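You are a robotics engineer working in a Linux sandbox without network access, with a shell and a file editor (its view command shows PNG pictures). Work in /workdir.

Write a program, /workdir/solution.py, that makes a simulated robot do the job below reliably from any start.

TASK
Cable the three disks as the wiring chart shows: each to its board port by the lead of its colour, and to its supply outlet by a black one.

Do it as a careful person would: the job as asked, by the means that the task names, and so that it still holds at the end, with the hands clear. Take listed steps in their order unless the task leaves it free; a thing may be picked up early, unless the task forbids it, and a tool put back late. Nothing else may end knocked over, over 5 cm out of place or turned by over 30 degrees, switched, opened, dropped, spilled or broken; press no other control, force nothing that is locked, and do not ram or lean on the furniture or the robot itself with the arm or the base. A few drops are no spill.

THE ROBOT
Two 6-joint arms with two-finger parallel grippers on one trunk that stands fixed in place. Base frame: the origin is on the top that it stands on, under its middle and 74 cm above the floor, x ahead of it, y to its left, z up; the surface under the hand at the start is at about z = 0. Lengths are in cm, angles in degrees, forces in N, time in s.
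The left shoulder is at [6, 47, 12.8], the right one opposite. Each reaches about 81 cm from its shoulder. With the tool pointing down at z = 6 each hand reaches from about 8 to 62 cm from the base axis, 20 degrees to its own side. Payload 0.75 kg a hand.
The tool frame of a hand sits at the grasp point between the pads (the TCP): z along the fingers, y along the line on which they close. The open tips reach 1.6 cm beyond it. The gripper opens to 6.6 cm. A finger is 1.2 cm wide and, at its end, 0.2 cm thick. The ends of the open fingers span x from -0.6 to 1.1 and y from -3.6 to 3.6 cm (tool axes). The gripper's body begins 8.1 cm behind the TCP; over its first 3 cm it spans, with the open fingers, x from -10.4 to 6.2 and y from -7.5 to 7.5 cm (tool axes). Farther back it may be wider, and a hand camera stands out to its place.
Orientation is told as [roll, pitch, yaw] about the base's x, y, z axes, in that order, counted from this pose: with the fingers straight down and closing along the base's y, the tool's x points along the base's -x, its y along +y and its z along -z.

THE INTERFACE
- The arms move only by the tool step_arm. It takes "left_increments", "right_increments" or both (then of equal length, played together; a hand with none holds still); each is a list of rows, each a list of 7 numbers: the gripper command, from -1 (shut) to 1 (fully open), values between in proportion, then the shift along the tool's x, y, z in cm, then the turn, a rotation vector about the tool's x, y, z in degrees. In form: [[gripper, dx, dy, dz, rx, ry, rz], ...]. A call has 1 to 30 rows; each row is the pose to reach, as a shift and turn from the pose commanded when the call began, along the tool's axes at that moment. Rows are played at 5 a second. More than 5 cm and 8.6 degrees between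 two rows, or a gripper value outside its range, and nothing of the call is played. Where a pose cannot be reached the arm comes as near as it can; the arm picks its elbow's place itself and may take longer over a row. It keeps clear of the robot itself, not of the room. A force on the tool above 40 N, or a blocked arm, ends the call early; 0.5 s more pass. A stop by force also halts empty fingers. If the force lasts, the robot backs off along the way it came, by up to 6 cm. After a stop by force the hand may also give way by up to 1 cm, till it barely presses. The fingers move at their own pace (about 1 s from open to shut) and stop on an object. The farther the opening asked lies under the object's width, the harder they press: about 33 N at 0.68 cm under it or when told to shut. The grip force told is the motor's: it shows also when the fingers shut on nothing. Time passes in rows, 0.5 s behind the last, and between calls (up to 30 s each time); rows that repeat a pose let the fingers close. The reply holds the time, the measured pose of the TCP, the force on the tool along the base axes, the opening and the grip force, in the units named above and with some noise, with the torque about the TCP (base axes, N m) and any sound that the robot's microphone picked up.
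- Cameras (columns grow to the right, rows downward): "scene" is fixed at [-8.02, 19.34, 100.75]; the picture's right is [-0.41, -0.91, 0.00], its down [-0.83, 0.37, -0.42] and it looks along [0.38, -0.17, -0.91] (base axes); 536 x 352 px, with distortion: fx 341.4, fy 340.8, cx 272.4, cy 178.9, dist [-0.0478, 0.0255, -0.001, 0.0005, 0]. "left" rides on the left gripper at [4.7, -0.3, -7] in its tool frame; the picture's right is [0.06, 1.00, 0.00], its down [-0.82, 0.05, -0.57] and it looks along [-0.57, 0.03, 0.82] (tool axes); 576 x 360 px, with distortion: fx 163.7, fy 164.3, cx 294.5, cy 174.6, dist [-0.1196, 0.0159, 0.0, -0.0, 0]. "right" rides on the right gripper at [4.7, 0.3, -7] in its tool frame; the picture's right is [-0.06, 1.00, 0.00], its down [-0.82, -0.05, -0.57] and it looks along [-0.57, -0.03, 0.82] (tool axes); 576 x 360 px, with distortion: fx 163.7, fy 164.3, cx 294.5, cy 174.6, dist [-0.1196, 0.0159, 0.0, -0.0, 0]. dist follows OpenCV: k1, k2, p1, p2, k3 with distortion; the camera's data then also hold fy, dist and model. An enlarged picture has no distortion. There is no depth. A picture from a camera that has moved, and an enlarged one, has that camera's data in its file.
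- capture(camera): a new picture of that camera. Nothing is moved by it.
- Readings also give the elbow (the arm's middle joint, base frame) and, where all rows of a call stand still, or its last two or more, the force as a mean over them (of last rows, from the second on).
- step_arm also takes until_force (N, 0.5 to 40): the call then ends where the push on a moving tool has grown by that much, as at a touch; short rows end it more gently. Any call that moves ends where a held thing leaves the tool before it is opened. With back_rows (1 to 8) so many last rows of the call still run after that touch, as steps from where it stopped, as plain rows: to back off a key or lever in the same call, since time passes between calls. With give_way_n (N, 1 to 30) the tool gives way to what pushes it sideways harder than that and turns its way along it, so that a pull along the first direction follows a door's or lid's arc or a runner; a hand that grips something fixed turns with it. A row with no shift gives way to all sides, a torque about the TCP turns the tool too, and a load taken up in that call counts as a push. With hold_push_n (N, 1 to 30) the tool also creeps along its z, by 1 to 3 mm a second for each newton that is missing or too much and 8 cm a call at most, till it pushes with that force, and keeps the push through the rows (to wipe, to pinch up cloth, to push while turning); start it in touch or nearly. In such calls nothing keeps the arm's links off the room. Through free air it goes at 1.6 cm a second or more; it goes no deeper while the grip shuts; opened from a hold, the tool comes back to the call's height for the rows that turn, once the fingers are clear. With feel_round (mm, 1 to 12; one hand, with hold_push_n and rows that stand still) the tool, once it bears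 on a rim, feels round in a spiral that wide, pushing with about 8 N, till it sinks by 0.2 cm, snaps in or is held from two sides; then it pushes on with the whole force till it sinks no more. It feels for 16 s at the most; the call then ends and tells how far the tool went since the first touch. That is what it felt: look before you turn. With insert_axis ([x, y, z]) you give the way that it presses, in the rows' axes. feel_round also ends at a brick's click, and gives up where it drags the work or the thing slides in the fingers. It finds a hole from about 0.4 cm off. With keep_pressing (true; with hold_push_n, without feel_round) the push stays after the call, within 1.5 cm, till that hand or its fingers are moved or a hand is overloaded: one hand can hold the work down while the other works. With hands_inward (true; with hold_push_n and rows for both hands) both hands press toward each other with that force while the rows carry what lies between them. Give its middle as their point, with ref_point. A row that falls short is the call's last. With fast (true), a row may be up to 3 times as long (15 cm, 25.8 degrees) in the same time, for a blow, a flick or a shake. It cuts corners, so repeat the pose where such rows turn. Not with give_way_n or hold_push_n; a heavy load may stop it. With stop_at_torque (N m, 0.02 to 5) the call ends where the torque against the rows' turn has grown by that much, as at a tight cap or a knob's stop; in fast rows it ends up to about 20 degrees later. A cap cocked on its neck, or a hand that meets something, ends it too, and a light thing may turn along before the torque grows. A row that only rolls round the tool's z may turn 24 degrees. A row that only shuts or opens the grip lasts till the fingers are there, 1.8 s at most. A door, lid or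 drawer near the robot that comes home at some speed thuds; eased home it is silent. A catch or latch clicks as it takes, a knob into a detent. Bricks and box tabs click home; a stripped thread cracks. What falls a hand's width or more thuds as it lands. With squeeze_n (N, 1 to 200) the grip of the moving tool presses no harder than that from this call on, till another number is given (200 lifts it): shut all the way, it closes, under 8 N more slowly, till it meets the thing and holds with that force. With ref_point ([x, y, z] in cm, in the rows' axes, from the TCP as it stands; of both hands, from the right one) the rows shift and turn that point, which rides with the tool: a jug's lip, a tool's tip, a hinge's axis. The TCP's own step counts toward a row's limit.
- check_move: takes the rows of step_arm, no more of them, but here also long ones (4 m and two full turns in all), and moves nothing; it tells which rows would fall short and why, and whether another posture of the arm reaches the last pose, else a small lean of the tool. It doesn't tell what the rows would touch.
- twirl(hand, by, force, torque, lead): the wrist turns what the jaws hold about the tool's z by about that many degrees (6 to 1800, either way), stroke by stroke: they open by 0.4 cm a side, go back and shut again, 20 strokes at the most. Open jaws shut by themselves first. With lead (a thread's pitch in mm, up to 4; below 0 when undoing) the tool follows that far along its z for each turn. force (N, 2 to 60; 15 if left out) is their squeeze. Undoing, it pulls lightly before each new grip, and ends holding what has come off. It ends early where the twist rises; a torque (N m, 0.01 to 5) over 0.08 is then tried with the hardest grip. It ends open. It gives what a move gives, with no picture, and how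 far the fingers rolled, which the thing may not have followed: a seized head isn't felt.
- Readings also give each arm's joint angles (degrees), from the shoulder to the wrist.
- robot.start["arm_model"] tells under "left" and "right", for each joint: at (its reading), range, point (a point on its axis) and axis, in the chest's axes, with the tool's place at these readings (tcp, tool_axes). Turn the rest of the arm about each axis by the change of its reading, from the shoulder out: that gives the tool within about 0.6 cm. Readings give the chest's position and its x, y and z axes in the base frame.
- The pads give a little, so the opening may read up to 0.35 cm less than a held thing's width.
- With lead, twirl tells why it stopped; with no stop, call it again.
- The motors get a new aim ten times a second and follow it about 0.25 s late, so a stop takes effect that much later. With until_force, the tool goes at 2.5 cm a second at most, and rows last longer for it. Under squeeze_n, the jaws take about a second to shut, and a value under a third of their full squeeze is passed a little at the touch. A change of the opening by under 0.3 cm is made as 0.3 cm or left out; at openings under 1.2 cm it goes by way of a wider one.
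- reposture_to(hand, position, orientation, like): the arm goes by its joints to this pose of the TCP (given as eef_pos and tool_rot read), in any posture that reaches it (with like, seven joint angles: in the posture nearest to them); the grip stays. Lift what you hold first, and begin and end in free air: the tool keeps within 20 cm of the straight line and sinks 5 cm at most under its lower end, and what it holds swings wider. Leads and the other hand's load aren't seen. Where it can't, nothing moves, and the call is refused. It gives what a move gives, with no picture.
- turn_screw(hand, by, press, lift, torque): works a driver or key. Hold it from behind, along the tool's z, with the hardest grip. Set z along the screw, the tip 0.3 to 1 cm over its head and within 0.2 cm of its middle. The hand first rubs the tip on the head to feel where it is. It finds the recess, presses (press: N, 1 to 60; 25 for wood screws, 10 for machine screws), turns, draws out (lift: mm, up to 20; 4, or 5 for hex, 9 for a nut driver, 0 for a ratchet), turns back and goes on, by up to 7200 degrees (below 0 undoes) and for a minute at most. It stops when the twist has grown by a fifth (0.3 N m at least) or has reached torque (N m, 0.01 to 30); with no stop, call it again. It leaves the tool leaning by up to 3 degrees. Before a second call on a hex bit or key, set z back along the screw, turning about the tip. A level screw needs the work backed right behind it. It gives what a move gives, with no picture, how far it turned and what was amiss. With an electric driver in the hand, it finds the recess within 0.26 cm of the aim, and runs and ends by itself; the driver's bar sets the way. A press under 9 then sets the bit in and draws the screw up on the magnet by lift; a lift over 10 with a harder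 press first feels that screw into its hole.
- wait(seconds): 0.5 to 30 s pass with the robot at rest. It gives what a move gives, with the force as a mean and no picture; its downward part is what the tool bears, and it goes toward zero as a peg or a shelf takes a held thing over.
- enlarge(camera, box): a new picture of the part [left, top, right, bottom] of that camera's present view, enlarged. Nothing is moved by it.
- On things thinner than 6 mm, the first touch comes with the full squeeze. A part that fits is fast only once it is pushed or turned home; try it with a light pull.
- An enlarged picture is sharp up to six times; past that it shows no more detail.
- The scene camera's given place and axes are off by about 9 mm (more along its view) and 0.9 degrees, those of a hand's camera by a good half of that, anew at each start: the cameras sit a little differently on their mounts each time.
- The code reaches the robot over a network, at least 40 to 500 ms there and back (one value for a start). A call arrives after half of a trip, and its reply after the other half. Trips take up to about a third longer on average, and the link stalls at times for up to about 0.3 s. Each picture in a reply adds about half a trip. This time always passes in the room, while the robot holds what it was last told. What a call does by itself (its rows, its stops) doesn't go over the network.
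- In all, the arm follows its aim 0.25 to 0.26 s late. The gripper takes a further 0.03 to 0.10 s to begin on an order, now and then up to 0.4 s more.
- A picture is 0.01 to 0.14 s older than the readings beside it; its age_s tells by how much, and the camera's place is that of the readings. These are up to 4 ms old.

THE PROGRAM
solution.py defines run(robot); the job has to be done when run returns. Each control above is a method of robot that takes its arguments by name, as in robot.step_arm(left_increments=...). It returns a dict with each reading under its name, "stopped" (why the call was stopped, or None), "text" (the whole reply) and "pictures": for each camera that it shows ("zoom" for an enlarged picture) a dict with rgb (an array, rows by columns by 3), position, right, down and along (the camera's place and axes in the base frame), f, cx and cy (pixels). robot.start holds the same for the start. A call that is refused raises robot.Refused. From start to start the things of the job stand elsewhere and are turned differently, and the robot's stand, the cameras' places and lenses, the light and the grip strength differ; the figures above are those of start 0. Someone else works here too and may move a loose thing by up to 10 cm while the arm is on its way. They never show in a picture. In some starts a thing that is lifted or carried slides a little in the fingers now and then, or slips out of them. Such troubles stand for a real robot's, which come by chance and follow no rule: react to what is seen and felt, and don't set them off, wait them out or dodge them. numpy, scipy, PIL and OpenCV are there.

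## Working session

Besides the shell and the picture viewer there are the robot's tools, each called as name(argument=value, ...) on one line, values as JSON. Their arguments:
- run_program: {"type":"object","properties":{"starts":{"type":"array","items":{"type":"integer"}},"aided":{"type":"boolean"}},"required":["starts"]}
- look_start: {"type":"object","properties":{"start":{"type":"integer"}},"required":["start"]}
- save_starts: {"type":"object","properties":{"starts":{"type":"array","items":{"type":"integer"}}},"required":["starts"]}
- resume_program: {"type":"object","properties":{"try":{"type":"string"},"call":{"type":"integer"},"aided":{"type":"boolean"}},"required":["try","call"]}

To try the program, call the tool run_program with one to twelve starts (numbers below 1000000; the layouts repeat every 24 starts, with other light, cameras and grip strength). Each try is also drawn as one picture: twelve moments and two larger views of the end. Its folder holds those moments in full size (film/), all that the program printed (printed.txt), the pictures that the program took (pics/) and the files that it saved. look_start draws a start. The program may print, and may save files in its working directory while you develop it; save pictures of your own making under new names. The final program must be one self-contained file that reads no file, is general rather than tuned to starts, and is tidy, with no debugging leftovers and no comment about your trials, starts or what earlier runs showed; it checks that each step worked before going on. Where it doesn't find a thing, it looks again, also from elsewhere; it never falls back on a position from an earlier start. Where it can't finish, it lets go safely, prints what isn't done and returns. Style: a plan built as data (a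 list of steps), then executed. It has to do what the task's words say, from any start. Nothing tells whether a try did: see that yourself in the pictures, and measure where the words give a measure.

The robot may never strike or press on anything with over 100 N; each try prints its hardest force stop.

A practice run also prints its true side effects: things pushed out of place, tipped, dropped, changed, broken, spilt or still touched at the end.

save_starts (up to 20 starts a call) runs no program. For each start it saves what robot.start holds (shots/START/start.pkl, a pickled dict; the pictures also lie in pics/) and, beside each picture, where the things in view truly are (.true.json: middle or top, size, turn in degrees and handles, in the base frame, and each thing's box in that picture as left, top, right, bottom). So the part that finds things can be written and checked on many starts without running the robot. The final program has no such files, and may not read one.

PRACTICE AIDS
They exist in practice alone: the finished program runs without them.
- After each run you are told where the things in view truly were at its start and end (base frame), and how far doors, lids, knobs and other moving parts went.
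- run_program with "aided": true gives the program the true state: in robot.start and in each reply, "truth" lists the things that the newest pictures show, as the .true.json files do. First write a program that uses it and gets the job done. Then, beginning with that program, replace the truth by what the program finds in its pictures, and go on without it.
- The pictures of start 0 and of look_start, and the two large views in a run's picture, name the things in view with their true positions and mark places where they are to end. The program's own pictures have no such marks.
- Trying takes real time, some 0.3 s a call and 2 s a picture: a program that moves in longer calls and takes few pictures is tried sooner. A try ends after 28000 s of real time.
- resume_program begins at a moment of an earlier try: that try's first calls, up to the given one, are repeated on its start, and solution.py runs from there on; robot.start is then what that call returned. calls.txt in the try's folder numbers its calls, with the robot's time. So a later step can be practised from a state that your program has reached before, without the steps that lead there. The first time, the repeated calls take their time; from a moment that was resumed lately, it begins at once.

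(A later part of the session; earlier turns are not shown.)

```bash
cd /workdir && ls && wc -l src/* && cat build.sh && cat xlib.py x6.py
```

```text
__pycache__
armfit.py
ba0.py
ba1.pkl
ba1.py
ba2.pkl
ba2.py
build.sh
cal_all.pkl
dev.py
ed.py
ff.py
geo.py
layouts.pkl
lib0.py
mont.py
pics
runs
shots
sim.py
solution.py
src
start0
t1.py
t2.py
t3.py
t4.py
t5.py
t6.py
t7.py
t8.py
t9.py
traym.py
v
vw.py
x1.py
x2.py
x3.py
x4.py
x5.py
x6.py
x7.py
xlib.py
  160 src/10_geometry.py
  188 src/20_picture.py
   90 src/30_tray.py
  191 src/40_plug.py
   64 src/45_chart.py
  188 src/50_arm.py
  138 src/55_room.py
  125 src/60_body.py
  120 src/65_survey.py
  111 src/70_lead.py
  282 src/75_taking.py
  151 src/80_plugging.py
   64 src/90_plan.py
   73 src/95_job.py
 1945 total
#!/bin/sh
# build.sh [experiment.py]: concatenates the sources (and an experiment that overrides run) to solution.py
cd /workdir; cat src/[0-9][0-9]_*.py "$@" > solution.py; python3 -m py_compile solution.py
import pickle,time,os
np.set_printoptions(precision=2,suppress=True,linewidth=200)
LOG=[]; TAG=['']
U6=np.array([1,1,1,DEG,DEG,DEG])
def spy_on(body):
    look=body.look
    def spy(arm,*a,**k):
        p=look(arm,*a,**k); LOG.append(dict(side=arm.side,reading=arm.reading,joints=arm.joints,width=arm.width,camera=p.camera,hand=arm.hand,data=dict(rgb=p.rgb,f=p.f,cx=p.centre[0],cy=p.centre[1]),covered=np.packbits(p.covered),tag=TAG[0])); p.e=LOG[-1]; return p
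    body.look=spy
def dump(body,name='log.pkl'):
    pickle.dump(dict(log=LOG,tray=body.room.tray,arms={a.side:dict(offsets=a.offsets,bend=a.bend,mount=a.mount,given=a.given_mount) for a in body.arms}),open(name,'wb'))
def truth(robot,key,cam='scene'):
    for t in robot.capture(camera=cam).get('truth',[]):
        if key in t['name'] and 'plug' in t['name']: print('     T',t['name'][:3],t['centre'],t['size'],'yaw',t['yaw'],'tilt',t['tilt'])
def begin(robot):
    body=Body(robot)
    for arm in body.arms: body.synchronise(arm)
    rest(body,*body.arms); locate_tray(body)
    for arm in (body.right,body.left): learn_arm(body,arm)
    spy_on(body); return body
def gr(theta,x=0.0,back=1.15):
    R=rot_y(-theta*DEG); return pose(np.array([x,0,-NOSE-back])-R[:,2]*TIP,R)
def back(T,d): return T@pose((0,0,-d))
def note(*a): print('  ',*[round(float(x),2) if isinstance(x,(float,np.floating)) else x for x in a])
_refit=refit_plug
def refit_plug(picture,colour,kind,guess,spread,error):
    r=_refit(picture,colour,kind,guess,spread,error); picture.e.update(kind=kind.name,guess=guess,place=r[0],share=r[1],colour=colour); return r
def run(robot):
  body=begin(robot); L,R=body.arms
  try:
    TAG[0]='chart'; wiring=study_chart(body); note(wiring,body.room.chart[:3,3],body.room.tray[:3,3],yaw_of(body.room.tray)/DEG)
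    TAG[0]='scan'; scan_table(body); note([(p.colour[:3]+p.kind.name[0],round(p.score,2),middle_of(p.place)[:2].round().tolist()) for p in body.plugs])
    leads=leads_for(body.room,wiring)
    for k in ORDER:
        fit_lead(body,leads[k]); dump(body)
        TAG[0]='end'
        if watch(body,R,apply(body.room.tray,(2,0,10)),20*DEG,45*DEG,38): body.look(R,tray_points(body.room.tray)+UP*4)
        rest(body,R)
        if any(e.state!='seated' for e in leads[k].ends): break
    print('STATES',[e.state for l in leads.values() for e in l.ends])
  except Trouble as e: print('TROUBLE',e)
  finally: dump(body)
```

```bash
cd /workdir && cat src/0* src/10_geometry* src/20_picture* src/50_arm* 2>/dev/null
```

```text
"""Cable three disks to their board ports and supply outlets, as the wiring chart shows.

Lengths are in cm, angles in radians unless a name or a comment says otherwise.
Poses are 4 x 4 matrices.
"""
import collections
import copy
import itertools
import math

import cv2
import numpy as np
from scipy import ndimage
from scipy.optimize import least_squares
from scipy.spatial.transform import Rotation

DEG = math.pi / 180
UP = np.array([0.0, 0.0, 1.0])


class Trouble(Exception):
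    """A step did not work."""


# ---------------------------------------------------------------- geometry

def unit(v):
    v = np.asarray(v, float)
    return v / np.linalg.norm(v)


def pose(position=(0, 0, 0), rotation=None):
    T = np.eye(4)
    T[:3, 3] = position
    if rotation is not None:
        T[:3, :3] = rotation
    return T


def inverse(T):
    return pose(-T[:3, :3].T @ T[:3, 3], T[:3, :3].T)


def apply(T, points):
    return np.asarray(points, float) @ T[:3, :3].T + T[:3, 3]


def shifted(T, shift):
    return pose(T[:3, 3] + shift, T[:3, :3])


def rot_in_plane(a, i, j):
    R = np.zeros(np.shape(a) + (3, 3))
    R[..., i, i] = R[..., j, j] = np.cos(a)
    R[..., j, i], R[..., i, j], R[..., 3 - i - j, 3 - i - j] = np.sin(a), -np.sin(a), 1.0
    return R


def rot_y(a):
    return rot_in_plane(a, 2, 0)


def rot_z(a):
    return rot_in_plane(a, 0, 1)


def pointing(azimuth, pitch):
    """Axes whose z points down, swung up by pitch toward the azimuth, with y level."""
    return rot_z(azimuth) @ rot_y(math.pi - pitch)


def rot(vector):
    return cv2.Rodrigues(np.asarray(vector, float))[0]


def rotvec(R):
    return Rotation.from_matrix(R).as_rotvec()


def axes(z, y):
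    """The rotation with this z axis whose y axis is nearest to y."""
    z = unit(z)
    y = unit(np.asarray(y, float) - z * np.dot(y, z))
    return np.column_stack([np.cross(y, z), y, z])


def heading(a):
    return np.array([math.cos(a), math.sin(a), 0.0])


def yaw_of(T):
    return math.atan2(T[1, 0], T[0, 0])


def wrap(a, period=2 * math.pi):
    return (a + period / 2) % period - period / 2


def difference(A, B):
    """Shift and turn from A to B, along A's axes."""
    D = inverse(A) @ B
    return np.r_[D[:3, 3], rotvec(D[:3, :3])]


def motion(d):
    return pose(d[:3], rot(d[3:]))


def between(A, B, t):
    return A @ motion(difference(A, B) * t)


def gap(A, B):
    """Distance and angle between two poses."""
    d = difference(A, B)
    return np.linalg.norm(d[:3]), np.linalg.norm(d[3:])


# ---------------------------------------------------------------- kinematics

UPPER_ARM, FOREARM, HAND, CRANK = math.hypot(30, 6), 30.0, 20.0, math.atan2(6, 30)
JOINT_LOW = np.array([-175, -104, 2, -175, -105, -175]) * DEG
JOINT_HIGH = np.array([175, 70, 178, 175, 126, 175]) * DEG


class Chain:
    """The six joints of one arm. sign is 1 for the right arm and -1 for its mirror image."""

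    def __init__(self, shoulder, sign):
        self.shoulder, self.sign = np.asarray(shoulder, float), sign

    def links(self, q):
        """Elbow, wrist, TCP and tool axes for one set of joint angles or for rows of them."""
        q = np.transpose(q)
        swing = rot_z(self.sign * q[0])
        elbow = self.shoulder + (swing @ rot_y(q[1] + CRANK))[..., 2] * UPPER_ARM
        forearm = swing @ rot_y(q[1] + q[2])
        wrist = elbow + forearm[..., 2] * FOREARM
        R = forearm @ rot_z(self.sign * q[3]) @ rot_y(q[4]) @ rot_z(self.sign * q[5])
        return elbow, wrist, wrist + R[..., 2] * HAND, R

    def tool(self, q):
        return pose(*self.links(q)[2:])

    def solve(self, T):
        """The two sets of joint angles that give the tool this pose, or none."""
        d = T[:3, 3] - T[:3, 2] * HAND - self.shoulder
        c = (d @ d - UPPER_ARM ** 2 - FOREARM ** 2) / (2 * UPPER_ARM * FOREARM)
        if abs(c) > 1:
            return []
        bend, swing = math.acos(c), math.atan2(d[1], d[0])
        lean = math.atan2(math.hypot(d[0], d[1]), d[2]) - math.atan2(
            FOREARM * math.sin(bend), UPPER_ARM + FOREARM * c)
        M = (rot_z(swing) @ rot_y(lean + bend)).T @ T[:3, :3]
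        return [np.array([self.sign * swing, lean - CRANK, bend + CRANK,
                          self.sign * math.atan2(k * M[1, 2], k * M[0, 2]),
                          k * math.acos(min(1.0, max(-1.0, M[2, 2]))),
                          self.sign * math.atan2(k * M[2, 1], -k * M[2, 0])]) for k in (1, -1)]


# ---------------------------------------------------------------- pictures and edge models

class Picture:
    """An undistorted picture. camera is the pose of the axes right, down and along."""

    def __init__(self, data, camera):
        self.rgb, self.camera = data["rgb"], camera
        self.f, self.centre = data["f"], np.array([data["cx"], data["cy"]])
        self.size = np.array(self.rgb.shape[1::-1])
        self.root = np.sqrt(self.rgb.astype(np.float32))
        self.soft = cv2.GaussianBlur(self.root, (0, 0), 0.8)
        self.covered = np.zeros(self.rgb.shape[:2], np.uint8)

    def pixels(self, local):
        """Where points given in the camera's axes show."""
        return local[..., :2] / np.maximum(local[..., 2:], 1e-3) * self.f + self.centre

    def project(self, points):
        return self.pixels(apply(inverse(self.camera), points))

    def rays(self, pixels):
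        xy = (np.asarray(pixels, float) - self.centre) / self.f
        return np.concatenate([xy, np.ones_like(xy[..., :1])], -1) @ self.camera[:3, :3].T

    def on_level(self, pixels, z):
        rays, eye = self.rays(pixels), self.camera[:3, 3]
        return eye + rays * (z - eye[2]) / np.minimum(rays[..., 2:], -1e-6)

    def shows(self, pixels, border=3):
        inside = ((pixels > border) & (pixels < self.size - 1 - border)).all(-1)
        u, v = np.moveaxis(np.clip(pixels, 0, self.size - 1).astype(int), -1, 0)
        return inside & (self.covered[v, u] == 0)

    def cover(self, points):
        """Mark what lies within the outline of these points as hidden."""
        cv2.fillConvexPoly(self.covered, cv2.convexHull(self.project(points).round().astype(np.int32)), 1)

    def flat(self, image, plane, size, step):
        """The image as it lies on the xy plane of a pose, with that pose's origin in the middle."""
        x, y = ((np.arange(n) - (n - 1) / 2) * step for n in size)
        grid = np.stack(np.broadcast_arrays(x[None], y[:, None], 0.0), -1)
        pixels = self.project(apply(plane, grid))
        return sample(image, pixels), self.shows(pixels, 0)


def sample(image, pixels):
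    u = np.clip(pixels, -1, 2000).astype(np.float32)
    return cv2.remap(image, u[..., 0], u[..., 1], cv2.INTER_LINEAR,
                     borderMode=cv2.BORDER_REPLICATE)


def box_edges(box):
    x, y, z = box[:2], box[2:4], box[4:]
    return ([((x[0], b, c), (x[1], b, c)) for b in y for c in z]
            + [((a, y[0], c), (a, y[1], c)) for a in x for c in z]
            + [((a, b, z[0]), (a, b, z[1])) for a in x for b in y])


def outline(corners):
    return list(zip(corners, corners[1:] + corners[:1]))


def hidden_by(boxes, eye, points, shrink=0.03):
    """Which points lie behind one of the boxes (x0, x1, y0, y1, z0, z1), seen from eye."""
    boxes = np.asarray(boxes, float).reshape(-1, 6)
    d = (points - eye)[:, None]
    d = np.where(np.abs(d) < 1e-9, 1e-9, d)
    t0, t1 = (boxes[:, 0::2] + shrink - eye) / d, (boxes[:, 1::2] - shrink - eye) / d
    enter, leave = np.minimum(t0, t1).max(2), np.maximum(t0, t1).min(2)
    return ((enter < leave) & (enter < 1) & (leave > 0)).any(1)


class Shape:
    """Straight edges and the boxes that hide them. An edge may name a point on its brighter side."""

    def __init__(self):
        self.edges, self.bright, self.boxes = [], [], []

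    def add(self, edges, bright=None):
        self.edges += edges
        self.bright += [(math.nan,) * 3 if bright is None else bright] * len(edges)

    def add_label(self, corners):
        self.add(outline(corners), tuple(np.mean(corners, 0)))

    def add_box(self, box):
        self.boxes.append(box)
        self.add(box_edges(box))

    def marks(self, picture, place, spacing=7):
        """Points along the edges that show with the shape at place (camera's axes): each one's
        position in the shape, pixel, normal, whether that points to the brighter side, and edge."""
        edges = np.array(self.edges, float)
        ends = apply(place, edges)
        lengths = np.linalg.norm(ends[:, 1] - ends[:, 0], axis=1)
        depth = np.maximum(ends[..., 2].mean(1), 3.0)
        counts = np.clip(lengths * picture.f / depth / spacing, 2, 40).astype(int)
        index = np.repeat(np.arange(len(edges)), counts)
        t = np.concatenate([(np.arange(n) + 1) / (n + 1) for n in counts])[:, None]
        along = (edges[:, 1] - edges[:, 0])[index]
        points = edges[index, 0] + t * along
        local = apply(place, points)
        pixels = picture.pixels(local)
        tangent = picture.pixels(apply(place, points + 0.001 * along)) - pixels
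        stretch = np.linalg.norm(tangent, axis=1) + 1e-12
        normals = tangent[:, ::-1] * (-1, 1) / stretch[:, None]
        keep = (local[:, 2] > 1.5) & picture.shows(pixels) & (stretch * 1000 > counts[index])
        keep[keep] = ~hidden_by(self.boxes, inverse(place)[:3, 3], points[keep])
        bright = np.array(self.bright, float)[index]
        known = ~np.isnan(bright[:, 0])
        inward = picture.pixels(apply(place, points + 0.01 * np.nan_to_num(bright - points))) - pixels
        normals[(inward * normals).sum(1) < 0] *= -1
        return points[keep], pixels[keep], normals[keep], known[keep], index[keep]


def steps_across(picture, pixels, normals, known, reach):
    """The strength of the picture's step at offsets along each normal."""
    offsets = np.arange(-reach - 1, reach + 1.01, 0.5)
    line = pixels[:, None] + offsets[:, None] * normals[:, None]
    along = (normals[:, ::-1] * (-1, 1))[:, None]
    profile = sum(sample(picture.soft, line + k * along) for k in (-2, 0, 2)) / 3
    slope = profile[:, 2:] - profile[:, :-2]
    strength = np.where(known[:, None], slope.sum(2) / 1.73, np.linalg.norm(slope, axis=2))
    return offsets[1:-1], strength


def nearest_steps(offsets, strength, reach):
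    """Offset and strength of the best step in each row, preferring near ones."""
    inner = strength[:, 1:-1]
    peaks = np.where((inner >= strength[:, 2:]) & (inner > strength[:, :-2]), inner, 0)
    best = (peaks * np.exp(-0.85 * (offsets[1:-1] / reach) ** 2)).argmax(1)
    rows = np.arange(len(best))
    a, b, c = (strength[rows, best + k] for k in range(3))
    fine = np.clip(0.25 * (a - c) / np.minimum(a - 2 * b + c, -1e-6), -0.5, 0.5)
    return offsets[best + 1] + fine, peaks[rows, best]


def fit_shape(shape, views, guess, spread, reaches, weak=0.3):
    """Fit a shape's pose to its edges in views, a list of (picture, pose of its camera).

    spread holds the expected errors of the guess along and about the shape's axes. Returns the
    pose and the share of edge points that lie on a step."""
    T, share = guess, 0.0
    stiffness = np.diag(1 / np.square(spread))
    for reach in reaches:
        found = []
        for picture, camera in views:
            points, pixels, normals, known, _ = shape.marks(picture, inverse(camera) @ T)
            if len(points):
                offset, strength = nearest_steps(*steps_across(picture, pixels, normals, known, reach), reach)
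                weight = np.clip(strength - weak, 0, 1) * np.where(known, 1.0, 0.5)
                found.append((picture, inverse(camera), points, pixels + offset[:, None] * normals, normals, weight))
        if not found:
            return guess, 0.0
        scale = max(0.3 * reach, 0.7)
        for _ in range(4):
            H, g, hits = stiffness.copy(), stiffness @ difference(T, guess), []
            for picture, view, points, seen, normals, weight in found:
                place = view @ T
                local = apply(place, points)
                error = ((seen - picture.pixels(local)) * normals).sum(1)
                slope = np.c_[normals, -(normals * local[:, :2]).sum(1) / local[:, 2]]
                slope = slope * (picture.f / local[:, 2:]) @ place[:3, :3]
                J = np.c_[slope, np.cross(points, slope)]
                w = weight / (1 + (error / scale) ** 2) / (2.5 * scale) ** 2
                H += J.T @ (J * w[:, None])
                g += J.T @ (w * error)
                hits.append((np.abs(error) < 1.0) & (weight > 0))
            T = T @ motion(np.linalg.solve(H, g))
        share = float(np.concatenate(hits).mean())
    return T, share


def best_slide(shape, picture, place, reach):
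    """The slide of the shape's image, in pixels, that lays its edges best on the picture's."""
    _, pixels, normals, known, _ = shape.marks(picture, place, 10)
    if not len(pixels):
        return np.zeros(2), 0.0
    step = max(1, round(reach / 16))
    grey = cv2.GaussianBlur(picture.root.mean(2), (0, 0), 0.5 + 0.6 * step)
    slopes = np.dstack([cv2.Sobel(grey, cv2.CV_32F, *order) for order in ((1, 0), (0, 1))]) * step / 4
    k = np.arange(-reach, reach + 1, step, dtype=float)
    slides = np.stack(np.meshgrid(k, k), -1).reshape(-1, 2)
    across = np.einsum("psk,pk->ps", sample(slopes, pixels[:, None] + slides), normals)
    score = np.where(known[:, None], np.clip(across, -2, 2), np.minimum(np.abs(across), 1)).mean(0)
    return slides[score.argmax()], float(score.max())


# ---------------------------------------------------------------- the arms

OPEN, TIP = 6.6, 1.6
FINGERS = pose((0.3, 0, 0.1))  # the hand's frame, on the fingers' middle line, in the tool frame
SIGHT = rot_y(-8 * DEG)[:, 2]  # the camera's line of sight past the fingers, in the tool's axes
# By how much the command must lead a joint that falls or rises, for friction and weight.
LEAD_FALLING = np.array([-0.12, -1.5, -0.6, -0.4, -0.35, -0.1]) * DEG
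LEAD_RISING = np.array([0.12, -0.2, -0.2, 0.1, 0.3, 0.1]) * DEG
STIFFNESS = np.array([150, 250, 350, 70, 100, 20]) * 100  # of the joints, in N cm per radian
JOINT_MARGIN = np.array([4, 4, 22, 4, 4, 4]) * DEG


def camera_pose(data):
    return pose(data["position"], Rotation.from_matrix(
        np.column_stack([data["right"], data["down"], data["along"]])).as_matrix())


def finger_corners(opening, side):
    """The corners of a fingertip's outline as its camera sees it, from outside to inside."""
    y = opening / 2
    return [(1.02, side * (y + 1.57), TIP - 3), (0.52, side * y, TIP),
            (-0.52, side * y, TIP), (-2.0, side * (y + 0.41), TIP - 4)]


def finger_shape(opening):
    shape = Shape()
    for side in (1, -1):
        corners = finger_corners(opening, side)
        for edge, outside in zip(outline(corners), ((3, 0, 5), (0, 0, 5), (-2, 0, 0))):
            shape.add([edge], outside)
    return shape


class Arm:
    """One arm: what it was told, what it reads, and where its fingers and its camera truly are.

    The true joint angles are the readings plus offsets; bend leads from the tool frame that they
    give to the hand's frame at the fingers; mount is the camera's pose in the hand's frame."""

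    def __init__(self, side, start):
        self.side, self.lens = side, start["pictures"][side]
        shoulder = np.add(start["chest position"], start["arm_model"][side]["point"][1])
        self.chain = Chain(shoulder, 1 if side == "right" else -1)
        self.offsets, self.bend = np.zeros(6), FINGERS
        self.read(start)
        self.given_mount = inverse(self.reading) @ camera_pose(self.lens)
        self.mount = inverse(FINGERS) @ self.given_mount
        self.opening, self.load = OPEN, np.zeros(3)
        self.take_command_from_reading()

    def read(self, reply):
        def value(name):
            return np.array(reply[f"{self.side}_{name}"], float)

        turn = Rotation.from_euler("xyz", value("tool_rot"), degrees=True).as_matrix()
        self.reading = pose(value("eef_pos"), turn @ pointing(0, 0))
        self.joints = np.delete(value("joint angles"), 2) * DEG
        self.width, self.force = float(value("gripper_width")), value("contact_force")

    def nearest_to_joints(self, tool):
        return min(self.chain.solve(tool) or [self.joints], key=lambda q: np.abs(q - self.joints).sum())

    def take_command_from_reading(self):
        self.command, self.told, self.lead = self.reading, self.nearest_to_joints(self.reading), np.zeros(6)

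    def truly(self, reading, joints):
        """The hand's pose for a reading of the tool's pose and of the joints."""
        return reading @ inverse(self.chain.tool(joints)) @ self.hand_at(joints + self.offsets)

    def hand_at(self, angles):
        return self.chain.tool(angles) @ self.bend

    @property
    def hand(self):
        return self.truly(self.reading, self.joints)

    @property
    def aim(self):
        """The true joint angles that the present command stands for."""
        return self.told + self.offsets

    def postures(self, hand, near=None, slack=1.0):
        """The joint angles within range that put the hand at this pose, nearest first."""
        near = self.aim if near is None else near
        low, high = JOINT_LOW + JOINT_MARGIN * slack, JOINT_HIGH - 4 * DEG * slack
        found = [q for q in self.chain.solve(hand @ inverse(self.bend))
                 if (q - self.offsets > low).all() and (q - self.offsets < high).all()]
        return sorted(found, key=lambda q: np.abs(q - near).sum())

    def track(self, hands, start=None, slack=1.0):
        """Joint angles along straight lines through these poses, or None if the arm can't follow."""
        path = [self.aim if start is None else start]
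        for goal in hands:
            origin = self.hand_at(path[-1])
            distance, angle = gap(origin, goal)
            count = math.ceil(max(distance / 1.5, angle / (5 * DEG), 1))
            for k in range(1, count + 1):
                found = self.postures(between(origin, goal, k / count), path[-1], slack)
                if not found or np.abs(found[0] - path[-1]).max() > 35 * DEG:
                    return None
                path.append(found[0])

    def bearing(self, angles, point, force):
        """The joint angles to aim at, so that the hand stays at angles while it presses at a point of its frame."""
        moves = [apply(self.hand_at(angles + step), point) - apply(self.hand_at(angles), point) for step in 1e-4 * np.eye(6)]
        return angles + np.array(moves) @ force / 1e-4 / STIFFNESS

    def rows(self, path):
        """Rows of step_arm for a path of true joint angles, and the state after each of them."""
        told, lead, rows, states = self.told, self.lead, [], []
        for angles in path:
            lead = np.clip(lead + 3 * (angles - self.offsets - told), LEAD_FALLING, LEAD_RISING)
            told = angles - self.offsets
            command = self.chain.tool(told + lead)
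            step = difference(self.command, command)
            rows.append([self.opening / OPEN * 2 - 1, *step[:3].tolist(), *(step[3:] / DEG).tolist()])
            states.append((told, lead, command))
        return rows, states

    def watching(self, target, azimuth, pitch, distance):
        """The hand's pose in which its camera looks past the fingers at a target."""
        R = pointing(azimuth, pitch)
        return pose(target - R @ (self.mount[:3, 3] + distance * SIGHT), R)

    def frame(self, points):
        """The box round these points in the camera's own picture."""
        lens = self.lens
        local = apply(inverse(self.hand @ self.mount), points)
        xy = local[:, :2] / np.maximum(local[:, 2:], 1.0)
        r2 = np.minimum((xy ** 2).sum(1, keepdims=True), 6)
        pixels = xy * (1 + lens["dist"][0] * r2 + lens["dist"][1] * r2 ** 2) * lens["f"] + (lens["cx"], lens["cy"])
        size = np.array(lens["rgb"].shape[1::-1], float)
        low, high = np.clip(pixels.min(0), 0, size), np.clip(pixels.max(0), 0, size)
        half = size * max(((high - low) / size).max(), 1 / 6) / 2
        middle = np.clip((low + high) / 2, half, size - half)
        return np.r_[middle - half, middle + half].tolist()

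    def cover_fingers(self, picture):
        for side in (1, -1):
            corners = picture.pixels(apply(inverse(self.mount), finger_corners(self.width, side)))
            inner = corners[3] + unit(corners[3] - corners[2]) * 1500
            polygon = np.vstack([corners[0] + (side * 1500, 0), corners, inner, inner + (side * 1500, 0)])
            polygon = polygon.round().astype(np.int32)
            cv2.fillPoly(picture.covered, [polygon], 1)
            cv2.polylines(picture.covered, [polygon], True, 1, 5)

    def find_mount(self, pictures):
        """Tie the camera to the open fingers, from like pictures of them against unlike grounds."""
        first = pictures[0]
        rgb = np.max([picture.rgb for picture in pictures], axis=0)
        picture = Picture({"rgb": rgb, "f": first.f, "cx": first.centre[0], "cy": first.centre[1]}, self.given_mount)
        shape, best = finger_shape(self.width), (-1.0, None)
        for depth in np.arange(-2.0, 2.01, 0.2):
            place = pose((0, 0, depth)) @ inverse(self.given_mount) @ FINGERS
            slide, score = best_slide(shape, picture, place, 96)
            if score > best[0]:
                best = (score, shifted(place, (*(slide * apply(place, (0, 0, TIP))[2] / picture.f), 0)))
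        spread = np.array([1, 1, 1, 0.02 * DEG, 0.02 * DEG, 0.02 * DEG])
        place, _ = fit_shape(shape, [(picture, np.eye(4))], best[1], spread, (12, 8, 6))
        spread[3:] = 0.4 * DEG
        place, share = fit_shape(shape, [(picture, np.eye(4))], place, spread, (4, 3, 2))
        if share < 0.6:
            raise Trouble(f"the {self.side} camera doesn't show its fingers clearly")
        self.mount = inverse(place)


def calibrate(arms, sightings, tray):
    """Fit the arms' offsets and the tray's pose to sightings of the tray; returns that pose.

    A sighting holds the arm, its reading, its joint readings and the tray's pose in its camera."""
    spread = np.r_[[0.6, 0.3, 0.5, 1, 1, 1], [0.15] * 3, [0.3] * 3] * np.r_[[2 * DEG] * 6, [1] * 3, [DEG] * 3]
    middle = pose((0, 0, 4))

    def adopt(x):
        for arm, part in zip(arms, x[4:].reshape(2, 12) * spread):
            arm.offsets, arm.bend = part[:6], FINGERS @ motion(part[6:])
        return pose((tray[0, 3] + x[0], tray[1, 3] + x[1], x[2]), rot_z(x[3] * DEG + yaw_of(tray)))

    def residuals(x):
        place = adopt(x) @ middle
        errors = np.array([difference(place, arm.truly(reading, joints) @ arm.mount @ seen @ middle)
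                           for arm, reading, joints, seen in sightings]) / np.r_[[0.15] * 3, [0.35 * DEG] * 3]
        return np.r_[(errors / (1 + errors ** 2 / 9) ** 0.25).ravel(), x[2] / 0.2, x[4:]]

    return adopt(least_squares(residuals, np.zeros(28), max_nfev=8).x)
```

```bash
cd /workdir && cat src/30_tray* src/40_plug* src/55_room*
```

```text
# ---------------------------------------------------------------- the tray

# Tray frame: origin on the table under the row of board ports, x toward the disks, y to the left.
PLATE = (-11.06, 11.83, -16.47, 16.47, 0.0, 0.86)
BOARD = (-10.38, 3.58, 0.72, 15.70, 1.63, 1.79)
SUPPLY = (-10.35, -0.44, -15.67, -2.23, 0.86, 7.10)
HEAT_SINK = (-9.39, -5.8, 9.07, 13.0, 1.79, 3.24)
PORT_Y = (12.7, 8.2, 3.7)
OUTLET_Y = (-4.51, -9.01, -13.51)
DISK_Y = (10.5, 0.0, -10.5)
DISK_X, DISK_TOP = 8.89, 11.15


def level_rectangle(x0, x1, y0, y1, z):
    return [(x0, y0, z), (x0, y1, z), (x1, y1, z), (x1, y0, z)]


def tray_shape():
    shape = Shape()
    for box in (PLATE, BOARD, SUPPLY):
        shape.add_box(box)
    shape.boxes.append(HEAT_SINK)
    for y in PORT_Y:
        shape.add_label(level_rectangle(-3.51, -1.27, y - 1.12, y + 1.12, BOARD[5]))
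        shape.add_box((-0.43, 0.43, y - 0.9, y + 0.9, BOARD[5], 2.65))
    for y in OUTLET_Y:
        shape.add_label(level_rectangle(-5.41, -3.37, y - 1.01, y + 1.01, SUPPLY[5]))
        shape.boxes.append((-2.63, -1.47, y - 0.9, y + 0.9, SUPPLY[5], 7.96))
    for y in DISK_Y:
        shape.add_label([(8.41, y + side * 3.02, z) for side, z in ((-1, 3.14), (1, 3.14), (1, 10.71), (-1, 10.71))])
        shape.add_box((8.42, 9.36, y - 3.5, y + 3.5, 2.72, DISK_TOP))
        shape.add_box((8.13, 9.65, y - 3.8, y + 3.8, PLATE[5], 2.72))
        shape.add_box((8.46, 9.32, y + 0.9, y + 2.7, DISK_TOP, 11.99))
        shape.boxes.append((8.46, 9.32, y - 2.75, y - 0.05, DISK_TOP, 11.99))
    return shape


TRAY = tray_shape()


def tray_features(picture):
    """Brightness and greenness, each of about unit contrast."""
    red, green, blue = np.moveaxis(picture.soft, 2, 0)
    return np.dstack([picture.soft.mean(2) / 6, (green - np.maximum(red, blue * 0.95)) / 2.0])


def top_template(box, labels, green, step):
    """How the top of the board or the supply looks from above, and the labels' places in it."""
    middle = np.array([box[0] + box[1], box[2] + box[3]]) / 2
    x, y = (middle[k] + np.arange(-n, n + 1) * step for k, n in enumerate(
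        (round((box[1] - box[0] + 1.6) / 2 / step), round((box[3] - box[2] + 1.6) / 2 / step))))
    x, y = np.meshgrid(x, y)
    inside = (x > box[0]) & (x < box[1]) & (y > box[2]) & (y < box[3])
    template = np.dstack([np.where(inside, 0.0, 0.5), np.where(inside, green, 0.0)])
    for lx, ly in labels:
        template[(np.abs(x - lx) < 1.05) & (np.abs(y - ly) < 1.05)] = (1.2, 0.0)
    return template.astype(np.float32), middle


def find_tray(picture, middle):
    """The tray's pose from a picture that shows the board and the supply, and the fit's share."""
    step, size = 0.33, (130, 200)
    parts = [(BOARD, [(-2.4, y) for y in PORT_Y], 1.0), (SUPPLY, [(-4.4, y) for y in OUTLET_Y], 0.0)]
    templates = [top_template(*part, step) for part in parts]
    features, best = tray_features(picture), (-1.0,)
    for yaw in np.arange(-36, 37, 4) * DEG:
        maps = []
        for (box, _, _), (template, offset) in zip(parts, templates):
            plane = pose((*middle, box[5]), rot_z(yaw)) @ pose((*offset, 0))
            flat, _ = picture.flat(features, plane, np.add(size, template.shape[1::-1]) - 1, step)
            flat += np.random.default_rng(0).normal(0, 0.03, flat.shape).astype(np.float32)
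            maps.append(cv2.matchTemplate(flat, template, cv2.TM_CCOEFF_NORMED))
        total = maps[0] + cv2.dilate(maps[1], np.ones((11, 11), np.uint8))
        row, column = np.unravel_index(total.argmax(), total.shape)
        if total[row, column] > best[0]:
            near = np.full_like(total, -1)
            window = np.s_[max(row - 5, 0):row + 6, max(column - 5, 0):column + 6]
            near[window] = maps[1][window]
            cells = [(column, row), np.unravel_index(near.argmax(), near.shape)[::-1]]
            best = (total[row, column], [pose((*middle, 0), rot_z(yaw)) @ pose(
                (*((np.array(cell) - (np.array(size) - 1) / 2) * step), 0)) for cell in cells])
    points = [[(*label, box[5]) for label in labels] for box, labels, _ in parts]
    seen = picture.project(np.concatenate([apply(T, p) for T, p in zip(best[1], points)]))
    points, guess = np.concatenate(points), best[1][0]
    spread = np.array([2, 2, 1.5, 3 * DEG, 3 * DEG, 4 * DEG])
    d = least_squares(lambda d: np.r_[(picture.project(apply(guess @ motion(d), points)) - seen).ravel() / 2,
                                      d / spread], np.zeros(6)).x
    return fit_shape(TRAY, [(picture, picture.camera)], guess @ motion(d), spread, (7, 6, 5, 4, 3, 2, 2))


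# ---------------------------------------------------------------- plugs

NOSE, LENGTH, ROUND, BEVEL = 0.8, 3.0, 0.13, 0.06
# Colours as the logarithms of red over green and of green over blue.
HUES = {"table": (0.23, 0.40), "black": (0.02, 0.05), "red": (0.85, 0.17),
        "yellow": (0.19, 1.05), "blue": (-0.55, -0.44), "green": (-0.4, 0.34)}


def corners_of(box):
    return np.array(list(itertools.product(box[:2], box[2:4], box[4:])), float)


class Plug:
    """A kind of plug. Its frame lies at the tip of the nose, z pointing on, y along the width."""

    def __init__(self, name, thickness, width, nose_thickness, nose_width):
        self.name, self.thickness, self.width = name, thickness, width
        x, y, nx, ny = thickness / 2, width / 2, nose_thickness / 2, nose_width / 2
        self.body = corners_of((ROUND - x, x - ROUND, ROUND - y, y - ROUND, ROUND - LENGTH, -NOSE - ROUND))
        self.nose = np.vstack([corners_of((-nx, nx, -ny, ny, -NOSE, -BEVEL)),
                               corners_of((BEVEL - nx, nx - BEVEL, BEVEL - ny, ny - BEVEL, -BEVEL, 0))])
        self.tail = corners_of((-0.25, 0.25, -0.25, 0.25, -LENGTH - 1, -LENGTH))
        self.boxes = [(-x, x, -y, y, -LENGTH, -NOSE), (BEVEL - nx, nx - BEVEL, BEVEL - ny, ny - BEVEL, -NOSE - 0.1, 0),
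                      (-0.35, 0.35, -0.4, 0.4, -LENGTH - 1.5, 0.1 - LENGTH)]
        self.outlines = [(self.body, ROUND), (self.nose, 0.0)]

    def sunk(self):
        """This kind with its nose out of sight in a socket."""
        kind = copy.copy(self)
        kind.outlines, kind.boxes = self.outlines[:1], self.boxes[::2]
        return kind

    def marks(self, picture, place, spacing=5):
        """As Shape.marks, for the outlines of the body and the nose."""
        shape, eye = Shape(), inverse(place)[:3, 3]
        shape.boxes = self.boxes
        for corners, radius in self.outlines:
            hull = cv2.convexHull(picture.pixels(apply(place, corners)).astype(np.float32), returnPoints=False)
            for a, b in outline(list(corners[hull[:, 0]])):
                normal = unit(np.cross(a - eye, b - eye))
                normal *= radius * np.sign(normal @ (a - corners.mean(0)))
                if radius or max(a[2], b[2]) > -0.1:
                    shape.add([(a + normal, b + normal)])
        return shape.marks(picture, place, spacing)

    def drawn(self, R, step, half):
        """Body with tail, nose, and a ring round both, seen along z with the plug turned by R."""
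        layers = []
        for parts in ((self.body + np.sign(self.body - self.body.mean(0)) * ROUND * 0.7, self.tail), (self.nose,)):
            layer = np.zeros((2 * half + 1,) * 2, np.uint8)
            for corners in parts:
                pixels = ((corners + (0, 0, LENGTH / 2)) @ R.T)[:, :2] / step + half
                cv2.fillConvexPoly(layer, cv2.convexHull((pixels * 16).round().astype(np.int32)), 1, shift=4)
            layers.append(layer)
        both = layers[0] | layers[1]
        ring = cv2.dilate(both, disc(0.5 / step)) - cv2.dilate(both, disc(0.1 / step))
        return [np.float32(layer / max(layer.sum(), 1)) for layer in (layers[0], both - layers[0], ring)]


DATA = Plug("data", 0.8, 1.6, 0.56, 1.4)
WIDE = Plug("wide", 0.8, 2.5, 0.56, 2.24)
THICK = Plug("thick", 1.1, 1.6, 0.84, 1.3)
MIDDLE = pose((0, 0, -LENGTH / 2))


def disc(radius):
    return cv2.getStructuringElement(cv2.MORPH_ELLIPSE, (2 * round(radius) + 1,) * 2)


def kinds_of(colour):
    return (WIDE, THICK) if colour == "black" else (DATA,)


def colour_masks(picture):
    """For each colour of a lead, and for the table, which pixels have it."""
    light = np.log(picture.soft ** 2 + 4)
    hue = light[..., :2] - light[..., 1:]
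    wood = np.linalg.norm(hue - HUES["table"], axis=2) < 0.16
    level = 110.0
    if wood.mean() > 0.05:
        hue -= np.clip(np.median(hue[wood], axis=0) - HUES["table"], -0.1, 0.1)
        level = np.median(picture.rgb[wood])
    label = np.argmin([np.linalg.norm(hue - value, axis=2) for value in HUES.values()], axis=0)
    masks = {name: label == k for k, name in enumerate(HUES)}
    dark = picture.rgb.max(2) < 0.4 * level
    masks["black"] = (masks["black"] & (picture.rgb.min(2) < 1.15 * level)) | (masks["table"] & dark)
    return {name: mask.astype(np.float32) for name, mask in masks.items()}


def match_plug(views, colour, points, choices):
    """The best of choices, pairs of a kind and a rotation, for a plug with its middle at one of points.

    views are pairs of a picture and its masks. Returns a score of up to 1, the kind and the pose."""
    step, half, centre = 0.08, 36, points.mean(0)
    scores = np.zeros((len(choices), len(points)), np.float32)
    for picture, masks in views:
        eye = picture.camera[:3, 3]
        plane = pose(centre, axes(centre - eye, picture.camera[:3, 1]))
        local = (points - eye) @ plane[:3, :3]
        cells = (local[:, :2] / local[:, 2:] * np.linalg.norm(centre - eye) / step).round().astype(int)
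        reach = np.abs(cells).max()
        (own, shown), (dark, _) = (picture.flat(masks[name], plane, (2 * (half + reach) + 1,) * 2, step)
                                   for name in (colour, "black"))
        own, dark = (np.where(shown, layer, 0.3).astype(np.float32) for layer in (own, dark))
        for row, (kind, R) in zip(scores, choices):
            body, nose, ring = kind.drawn(plane[:3, :3].T @ R, step, half)
            score = (cv2.matchTemplate(own, 0.7 * body - ring, cv2.TM_CCORR)
                     + cv2.matchTemplate(dark, 0.3 * nose, cv2.TM_CCORR))
            row += score[cells[:, 1] + reach, cells[:, 0] + reach] / len(views)
    choice, point = np.unravel_index(scores.argmax(), scores.shape)
    kind, R = choices[choice]
    return float(scores.max()), kind, pose(points[point], R) @ inverse(MIDDLE)


def grid(centre, reaches, step):
    return np.stack(np.meshgrid(*(np.arange(-reach, reach + 1e-6, step) for reach in reaches)), -1).reshape(-1, 3) + centre


def middle_of(place):
    return apply(place, MIDDLE[:3, 3])


def fit_plug(kind, pictures, guess, spread, error=0.25):
    """Fit a plug that is within about error of guess to its outline in pictures."""
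    last = pictures[-1]
    reach = np.clip(error * last.f / np.linalg.norm(guess[:3, 3] - last.camera[:3, 3]), 3, 24)
    reaches = np.geomspace(reach, max(2.0, reach / 6), 6).round().astype(int)
    return fit_shape(kind, [(picture, picture.camera) for picture in pictures], guess, np.array(spread), reaches)


def refit_plug(picture, colour, kind, guess, spread, error):
    """Fit a plug that may have shifted by error, seeking it by its colour and by its outline."""
    points = apply(guess, grid(MIDDLE[:3, 3], (0, error, error), 0.1))
    starts = [guess, match_plug([(picture, colour_masks(picture))], colour, points, [(kind, guess[:3, :3])])[2]]
    starts += [guess @ MIDDLE @ pose(rotation=rot_y(k * spread[4])) @ inverse(MIDDLE) for k in (-3, 3)]
    local = inverse(picture.camera) @ guess
    for depth in np.array([-1.5, 0, 1.5]) * spread[0]:
        place = shifted(local, unit(middle_of(local)) * depth)
        scale = middle_of(place)[2] / picture.f
        slide, _ = best_slide(kind, picture, place, round(error / scale))
        starts.append(picture.camera @ shifted(place, (*(slide * scale), 0)))
    fits = [fit_plug(kind, [picture], start, spread) for start in starts]
    return fit_plug(kind, [picture], max(fits, key=lambda fit: fit[1])[0], spread, 0.12)


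def lying(azimuth):
    """The axes of a plug that lies flat with its nose toward azimuth."""
    return pointing(azimuth + math.pi, -90 * DEG)


Sighting = collections.namedtuple("Sighting", "score colour kind place")
LYING_SPREAD = (0.15, 0.5, 0.5, 10 * DEG, 2 * DEG, 2 * DEG)


def plugs_on_table(picture, colours, centre, size, free):
    """Sightings of plugs in a window on the table. free tells which points may hold one."""
    step, masks, eye = 0.1, colour_masks(picture), picture.camera[:3, 3]
    plane, cells, found = pose((*centre[:2], 0.5)), (np.array(size) / step).astype(int), []
    for colour in colours:
        flat, shown = picture.flat(masks[colour], plane, cells, step)
        depth = ndimage.distance_transform_edt(cv2.morphologyEx(
            ((flat > 0.5) & shown).astype(np.uint8), cv2.MORPH_CLOSE, disc(1))) * step
        depth = cv2.GaussianBlur(depth, (0, 0), 2.0)
        peaks = (depth > 0.4) & (depth < 1.6) & (depth >= cv2.dilate(depth, disc(14)))
        for row, column in np.argwhere(peaks):
            point = apply(plane, (*((column, row) - (cells - 1) / 2) * step, 0))
            if not free(point):
                continue
            choices = [(kind, lying(azimuth * DEG)) for kind in kinds_of(colour) for azimuth in range(0, 360, 10)]
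            score, kind, place = match_plug([(picture, masks)], colour, grid(point, (0.9, 0.9, 0), 0.1), choices)
            if score > 0.5:
                ray = middle_of(place) - eye
                place = shifted(place, ray * ((kind.thickness / 2 - eye[2]) / ray[2] - 1))
                place, share = fit_plug(kind, [picture], place, LYING_SPREAD)
                found.append(Sighting(score * share, colour, kind, place))
    return found


HANGING_SPREAD = (0.5, 0.5, 0.5, 8 * DEG, 8 * DEG, 12 * DEG)


def hanging_plug(pictures, colour, kind, guess, reach):
    """The score and the pose of a plug that hangs within reach of guess, from pictures from unlike sides."""
    views, place = [(picture, colour_masks(picture)) for picture in pictures], guess
    for points, tilt in ((grid(0, (reach, reach, 0.8 * reach), reach / 20), 18), (grid(0, (0.8, 0.8, 0.8), 0.16), 10)):
        choices = [(kind, place[:3, :3] @ rot(np.array([a, b, 0.0]) * tilt * DEG)) for a in (-1, 0, 1) for b in (-1, 0, 1)]
        score, _, place = match_plug(views, colour, points + middle_of(place), choices)
    fits = [fit_plug(kind, pictures, place @ MIDDLE @ motion(np.array([0, 0, 0, *turn]) * DEG) @ inverse(MIDDLE), HANGING_SPREAD, 0.3)
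            for turn in itertools.product((-7, 7), (-7, 7), (-22, 0, 22))]
    place, share = fit_plug(kind, pictures, max(fits, key=lambda fit: fit[1])[0], HANGING_SPREAD, 0.15)
    return score * share, place
# ---------------------------------------------------------------- free space

# Boxes that the arms keep out of: in the tray's frame, and in the base frame while that is unknown.
ON_TRAY = [PLATE[:5] + (BOARD[5],), HEAT_SINK, SUPPLY, (8.1, 9.7, -14.3, 14.3, 0, 12.0)]
BEHIND_TRAY = [(14.5, 60, -35, 28, 0, 14), (19, 60, -35, 28, 0, 24), (24, 60, -35, 28, 0, 36)]
UNKNOWN = [(12, 80, -45, 25, 0, 13), (45, 80, -45, 25, 0, 24), (50, 80, -45, 25, 0, 36)]
POLE = (np.zeros(3), np.array([-25.0, 0, 60]), 4.5)
TABLE_EDGE = -5.0


def hand_spheres(opening):
    """Spheres (x, y, z, radius) in the tool's axes that together stand for the hand."""
    y = opening / 2
    half = [(x, y + out, z, r) for width, out, z, r in (
        (0.4, 0.1, 1.4, 0.2), (0.9, 0.4, -0.2, 0.4), (1.4, 0.8, -2.2, 0.7), (2.0, 1.3, -4.8, 1.0))
        for x in (-width, width)]
    half += [(x, y, z, 0.8) for y in (1.4, 4.2, 6.9) for x, z in ((-1.6, -7.9), (1.6, -7.9), (-2.4, -9.3), (2.4, -9.3))]
    half += [(-10.9, 1.1, -11.0, 1.1), (-7.8, 1.1, -12.2, 1.4), (-10.4, 1.1, -13.4, 1.3), (0, 1, -13, 4), (0, 1, -18, 4)]
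    return np.array(half + [(x, -y, z, r) for x, y, z, r in half] + [(5.1, 0, -8.1, 1.1)])


def spheres(arm, angles, opening=None):
    """The centres of the spheres that stand for an arm, for rows of joint angles, and their radii.

    The hand is taken as it is, or as empty if an opening is given."""
    elbow, wrist, tcp, R = arm.chain.links(angles)
    hand = hand_spheres(opening) if opening else np.vstack([hand_spheres(max(arm.width, arm.opening)), (*arm.load, 0.3)])
    t = np.linspace(0.2, 1, 5)[:, None]
    centres = [tcp[:, None] + apply(arm.bend, hand[:, :3]) @ R.transpose(0, 2, 1),
               elbow[:, None] + t * (wrist - elbow)[:, None],
               arm.chain.shoulder + t * (elbow - arm.chain.shoulder)[:, None]]
    return np.concatenate(centres, 1), np.r_[hand[:, 3], [4.2] * 10]


def box_distances(boxes, points):
    boxes = np.asarray(boxes, float)
    beyond = np.maximum(boxes[:, 0::2] - points[..., None, :], points[..., None, :] - boxes[:, 1::2])
    return (np.linalg.norm(np.maximum(beyond, 0), axis=-1) + np.minimum(beyond.max(-1), 0)).min(-1)


class Room:
    """Tells how far the arms are from the furniture and from each other, and finds ways for them."""

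    def __init__(self, arms):
        self.arms, self.tray, self.chart, self.wiring, self.lead = arms, None, None, [], None
        self.feet = [(x - 9, x + 9, y - 9, y + 9, 0, 2) for x, y, _ in (arm.chain.shoulder for arm in arms)]
        self.random, self.doubt = np.random.default_rng(0), 0

    def best_first(self, options):
        """What follows the merit in each option, by falling merit. Doubt after troubles mixes them a little."""
        return [option[1] for option in sorted(options, key=lambda option: self.random.normal(-option[0], 0.3 * self.doubt))]

    def distances(self, points, wiring=False):
        """From points to the nearest thing that stands on the table."""
        foot, top, radius = POLE
        along = np.clip((points - foot) @ unit(top - foot), 0, None)
        pole = np.linalg.norm(points - foot - along[..., None] * unit(top - foot), axis=-1) - radius
        things = [(np.eye(4), self.feet + UNKNOWN * (self.tray is None))]
        if self.tray is not None:
            things.append((self.tray, ON_TRAY + self.wiring * wiring + BEHIND_TRAY * (self.chart is None)))
        if self.chart is not None:
            things += [(self.chart, [STAND]), (self.chart @ CARD, [SHEET])]
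        return np.min([pole] + [box_distances(boxes, apply(inverse(place), points)) for place, boxes in things], axis=0)

    def backdrop(self, eye, point):
        """By how much the line of sight misses dark things beyond a point."""
        ray = unit(point - eye)
        line = point + np.linspace(0.1, 1, 10)[:, None] * ray * point[2] / max(-ray[2], point[2] / 60)
        feet = np.array([arm.chain.shoulder for arm in self.arms]) * (1, 1, 0.5)
        return min(self.distances(line).min(), np.linalg.norm(line[:, None] - feet, axis=2).min() - 12,
                   line[-1, 0] - TABLE_EDGE + line[-1, 2])

    def clearance(self, paths, wiring=False, opening=None):
        """The least gap to the table and the things on it at each row of paths, a dict of rows of
        joint angles for the arms that move."""
        bodies = [spheres(arm, np.atleast_2d(rows), opening) for arm, rows in paths.items()]
        return np.min([(np.minimum(self.distances(centres, wiring), centres[..., 2]) - radii).min(1)
                       for centres, radii in bodies], axis=0)

    def apart(self, paths):
        """The least gap between the arms at each row of paths."""
        (a, ra), (b, rb) = (spheres(arm, np.atleast_2d(paths.get(arm, arm.aim))) for arm in self.arms)
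        square = (a * a).sum(2)[:, :, None] + (b * b).sum(2)[:, None] - 2 * a @ b.transpose(0, 2, 1)
        return (np.sqrt(np.maximum(square, 0)) - ra[:, None] - rb).min((1, 2))

    def margins(self, paths):
        """By how much the arms are clear of things, each other and the wiring, and the lead in hand is at ease."""
        clear = self.clearance(paths) - 2.5
        return np.array([clear, self.apart(paths) - 2.5, self.clearance(paths, True) if self.wiring else clear,
                         self.lead.slack(paths) if self.lead else clear])

    def way(self, goals):
        """Corners of a free way to goals, a dict of joint angles; None if there is none.

        Random trees grow from both ends till they meet. Near its ends a way needs no more room than there is."""
        arms, weights = list(goals), np.tile([45, 45, 35, 14, 20, 10], len(goals))
        start, end, low, high = (np.concatenate(rows) * weights for rows in zip(*(
            (arm.aim, goals[arm], JOINT_LOW + JOINT_MARGIN + arm.offsets, JOINT_HIGH - 4 * DEG + arm.offsets)
            for arm in arms)))

        def split(rows):
            return dict(zip(arms, np.split(np.array(rows) / weights, len(arms), axis=1)))

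        def free_part(a, b):
            """The rows on the line from a to b up to the first that isn't free, and whether that is all of them."""
            rows = np.linspace(a, b, int(np.linalg.norm(b - a) / 1.5) + 2)
            away = np.linalg.norm(rows[:, None] - [start, end], axis=2)
            free = (self.margins(split(rows)) > np.minimum((ends[:, None] + 0.08 * away).min(2), 0) - 0.3).all(0)
            return (rows, True) if free.all() else (rows[:free.argmin()], False)

        def grow(tree, target, reach):
            """Extend the branch that ends nearest to target. Returns it, and whether it has got there."""
            branch = tree[np.linalg.norm([branch[-1] for branch in tree] - target, axis=1).argmin()]
            rows, whole = free_part(branch[-1], branch[-1] + (target - branch[-1]) * min(
                1, reach / (np.linalg.norm(target - branch[-1]) + 1e-9)))
            if whole or len(rows) > 2:
                branch = branch + [rows[-1 if whole else -2]]
                tree.append(branch)
            return branch, whole

        def shortened(corners):
            for _ in range(60 * (len(corners) > 2)):
                at = np.sort(self.random.uniform(-0.3, len(corners) - 0.7, 2).clip(0, len(corners) - 1))
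                a, b = np.transpose([np.interp(at, range(len(corners)), column) for column in np.transpose(corners)])
                if math.ceil(at[1]) - math.floor(at[0]) > 1 and free_part(a, b)[1]:
                    corners = corners[:math.ceil(at[0])] + [a, b] + corners[math.floor(at[1]) + 1:]
            return split(corners)

        ends, trees = self.margins(split([start, end])), ([[start]], [[end]])
        if free_part(start, end)[1]:
            return split([start, end])
        for turn in range(1200):
            target = start + (end - start) * self.random.uniform() + self.random.normal(0, min(5 + turn / 12, 30), len(start))
            branch, _ = grow(trees[turn % 2], np.clip(target, low, high), 20)
            other, met = grow(trees[1 - turn % 2], branch[-1], math.inf)
            if met:
                return shortened((branch + other[-2::-1])[::-1 if turn % 2 else 1])
        return None
```

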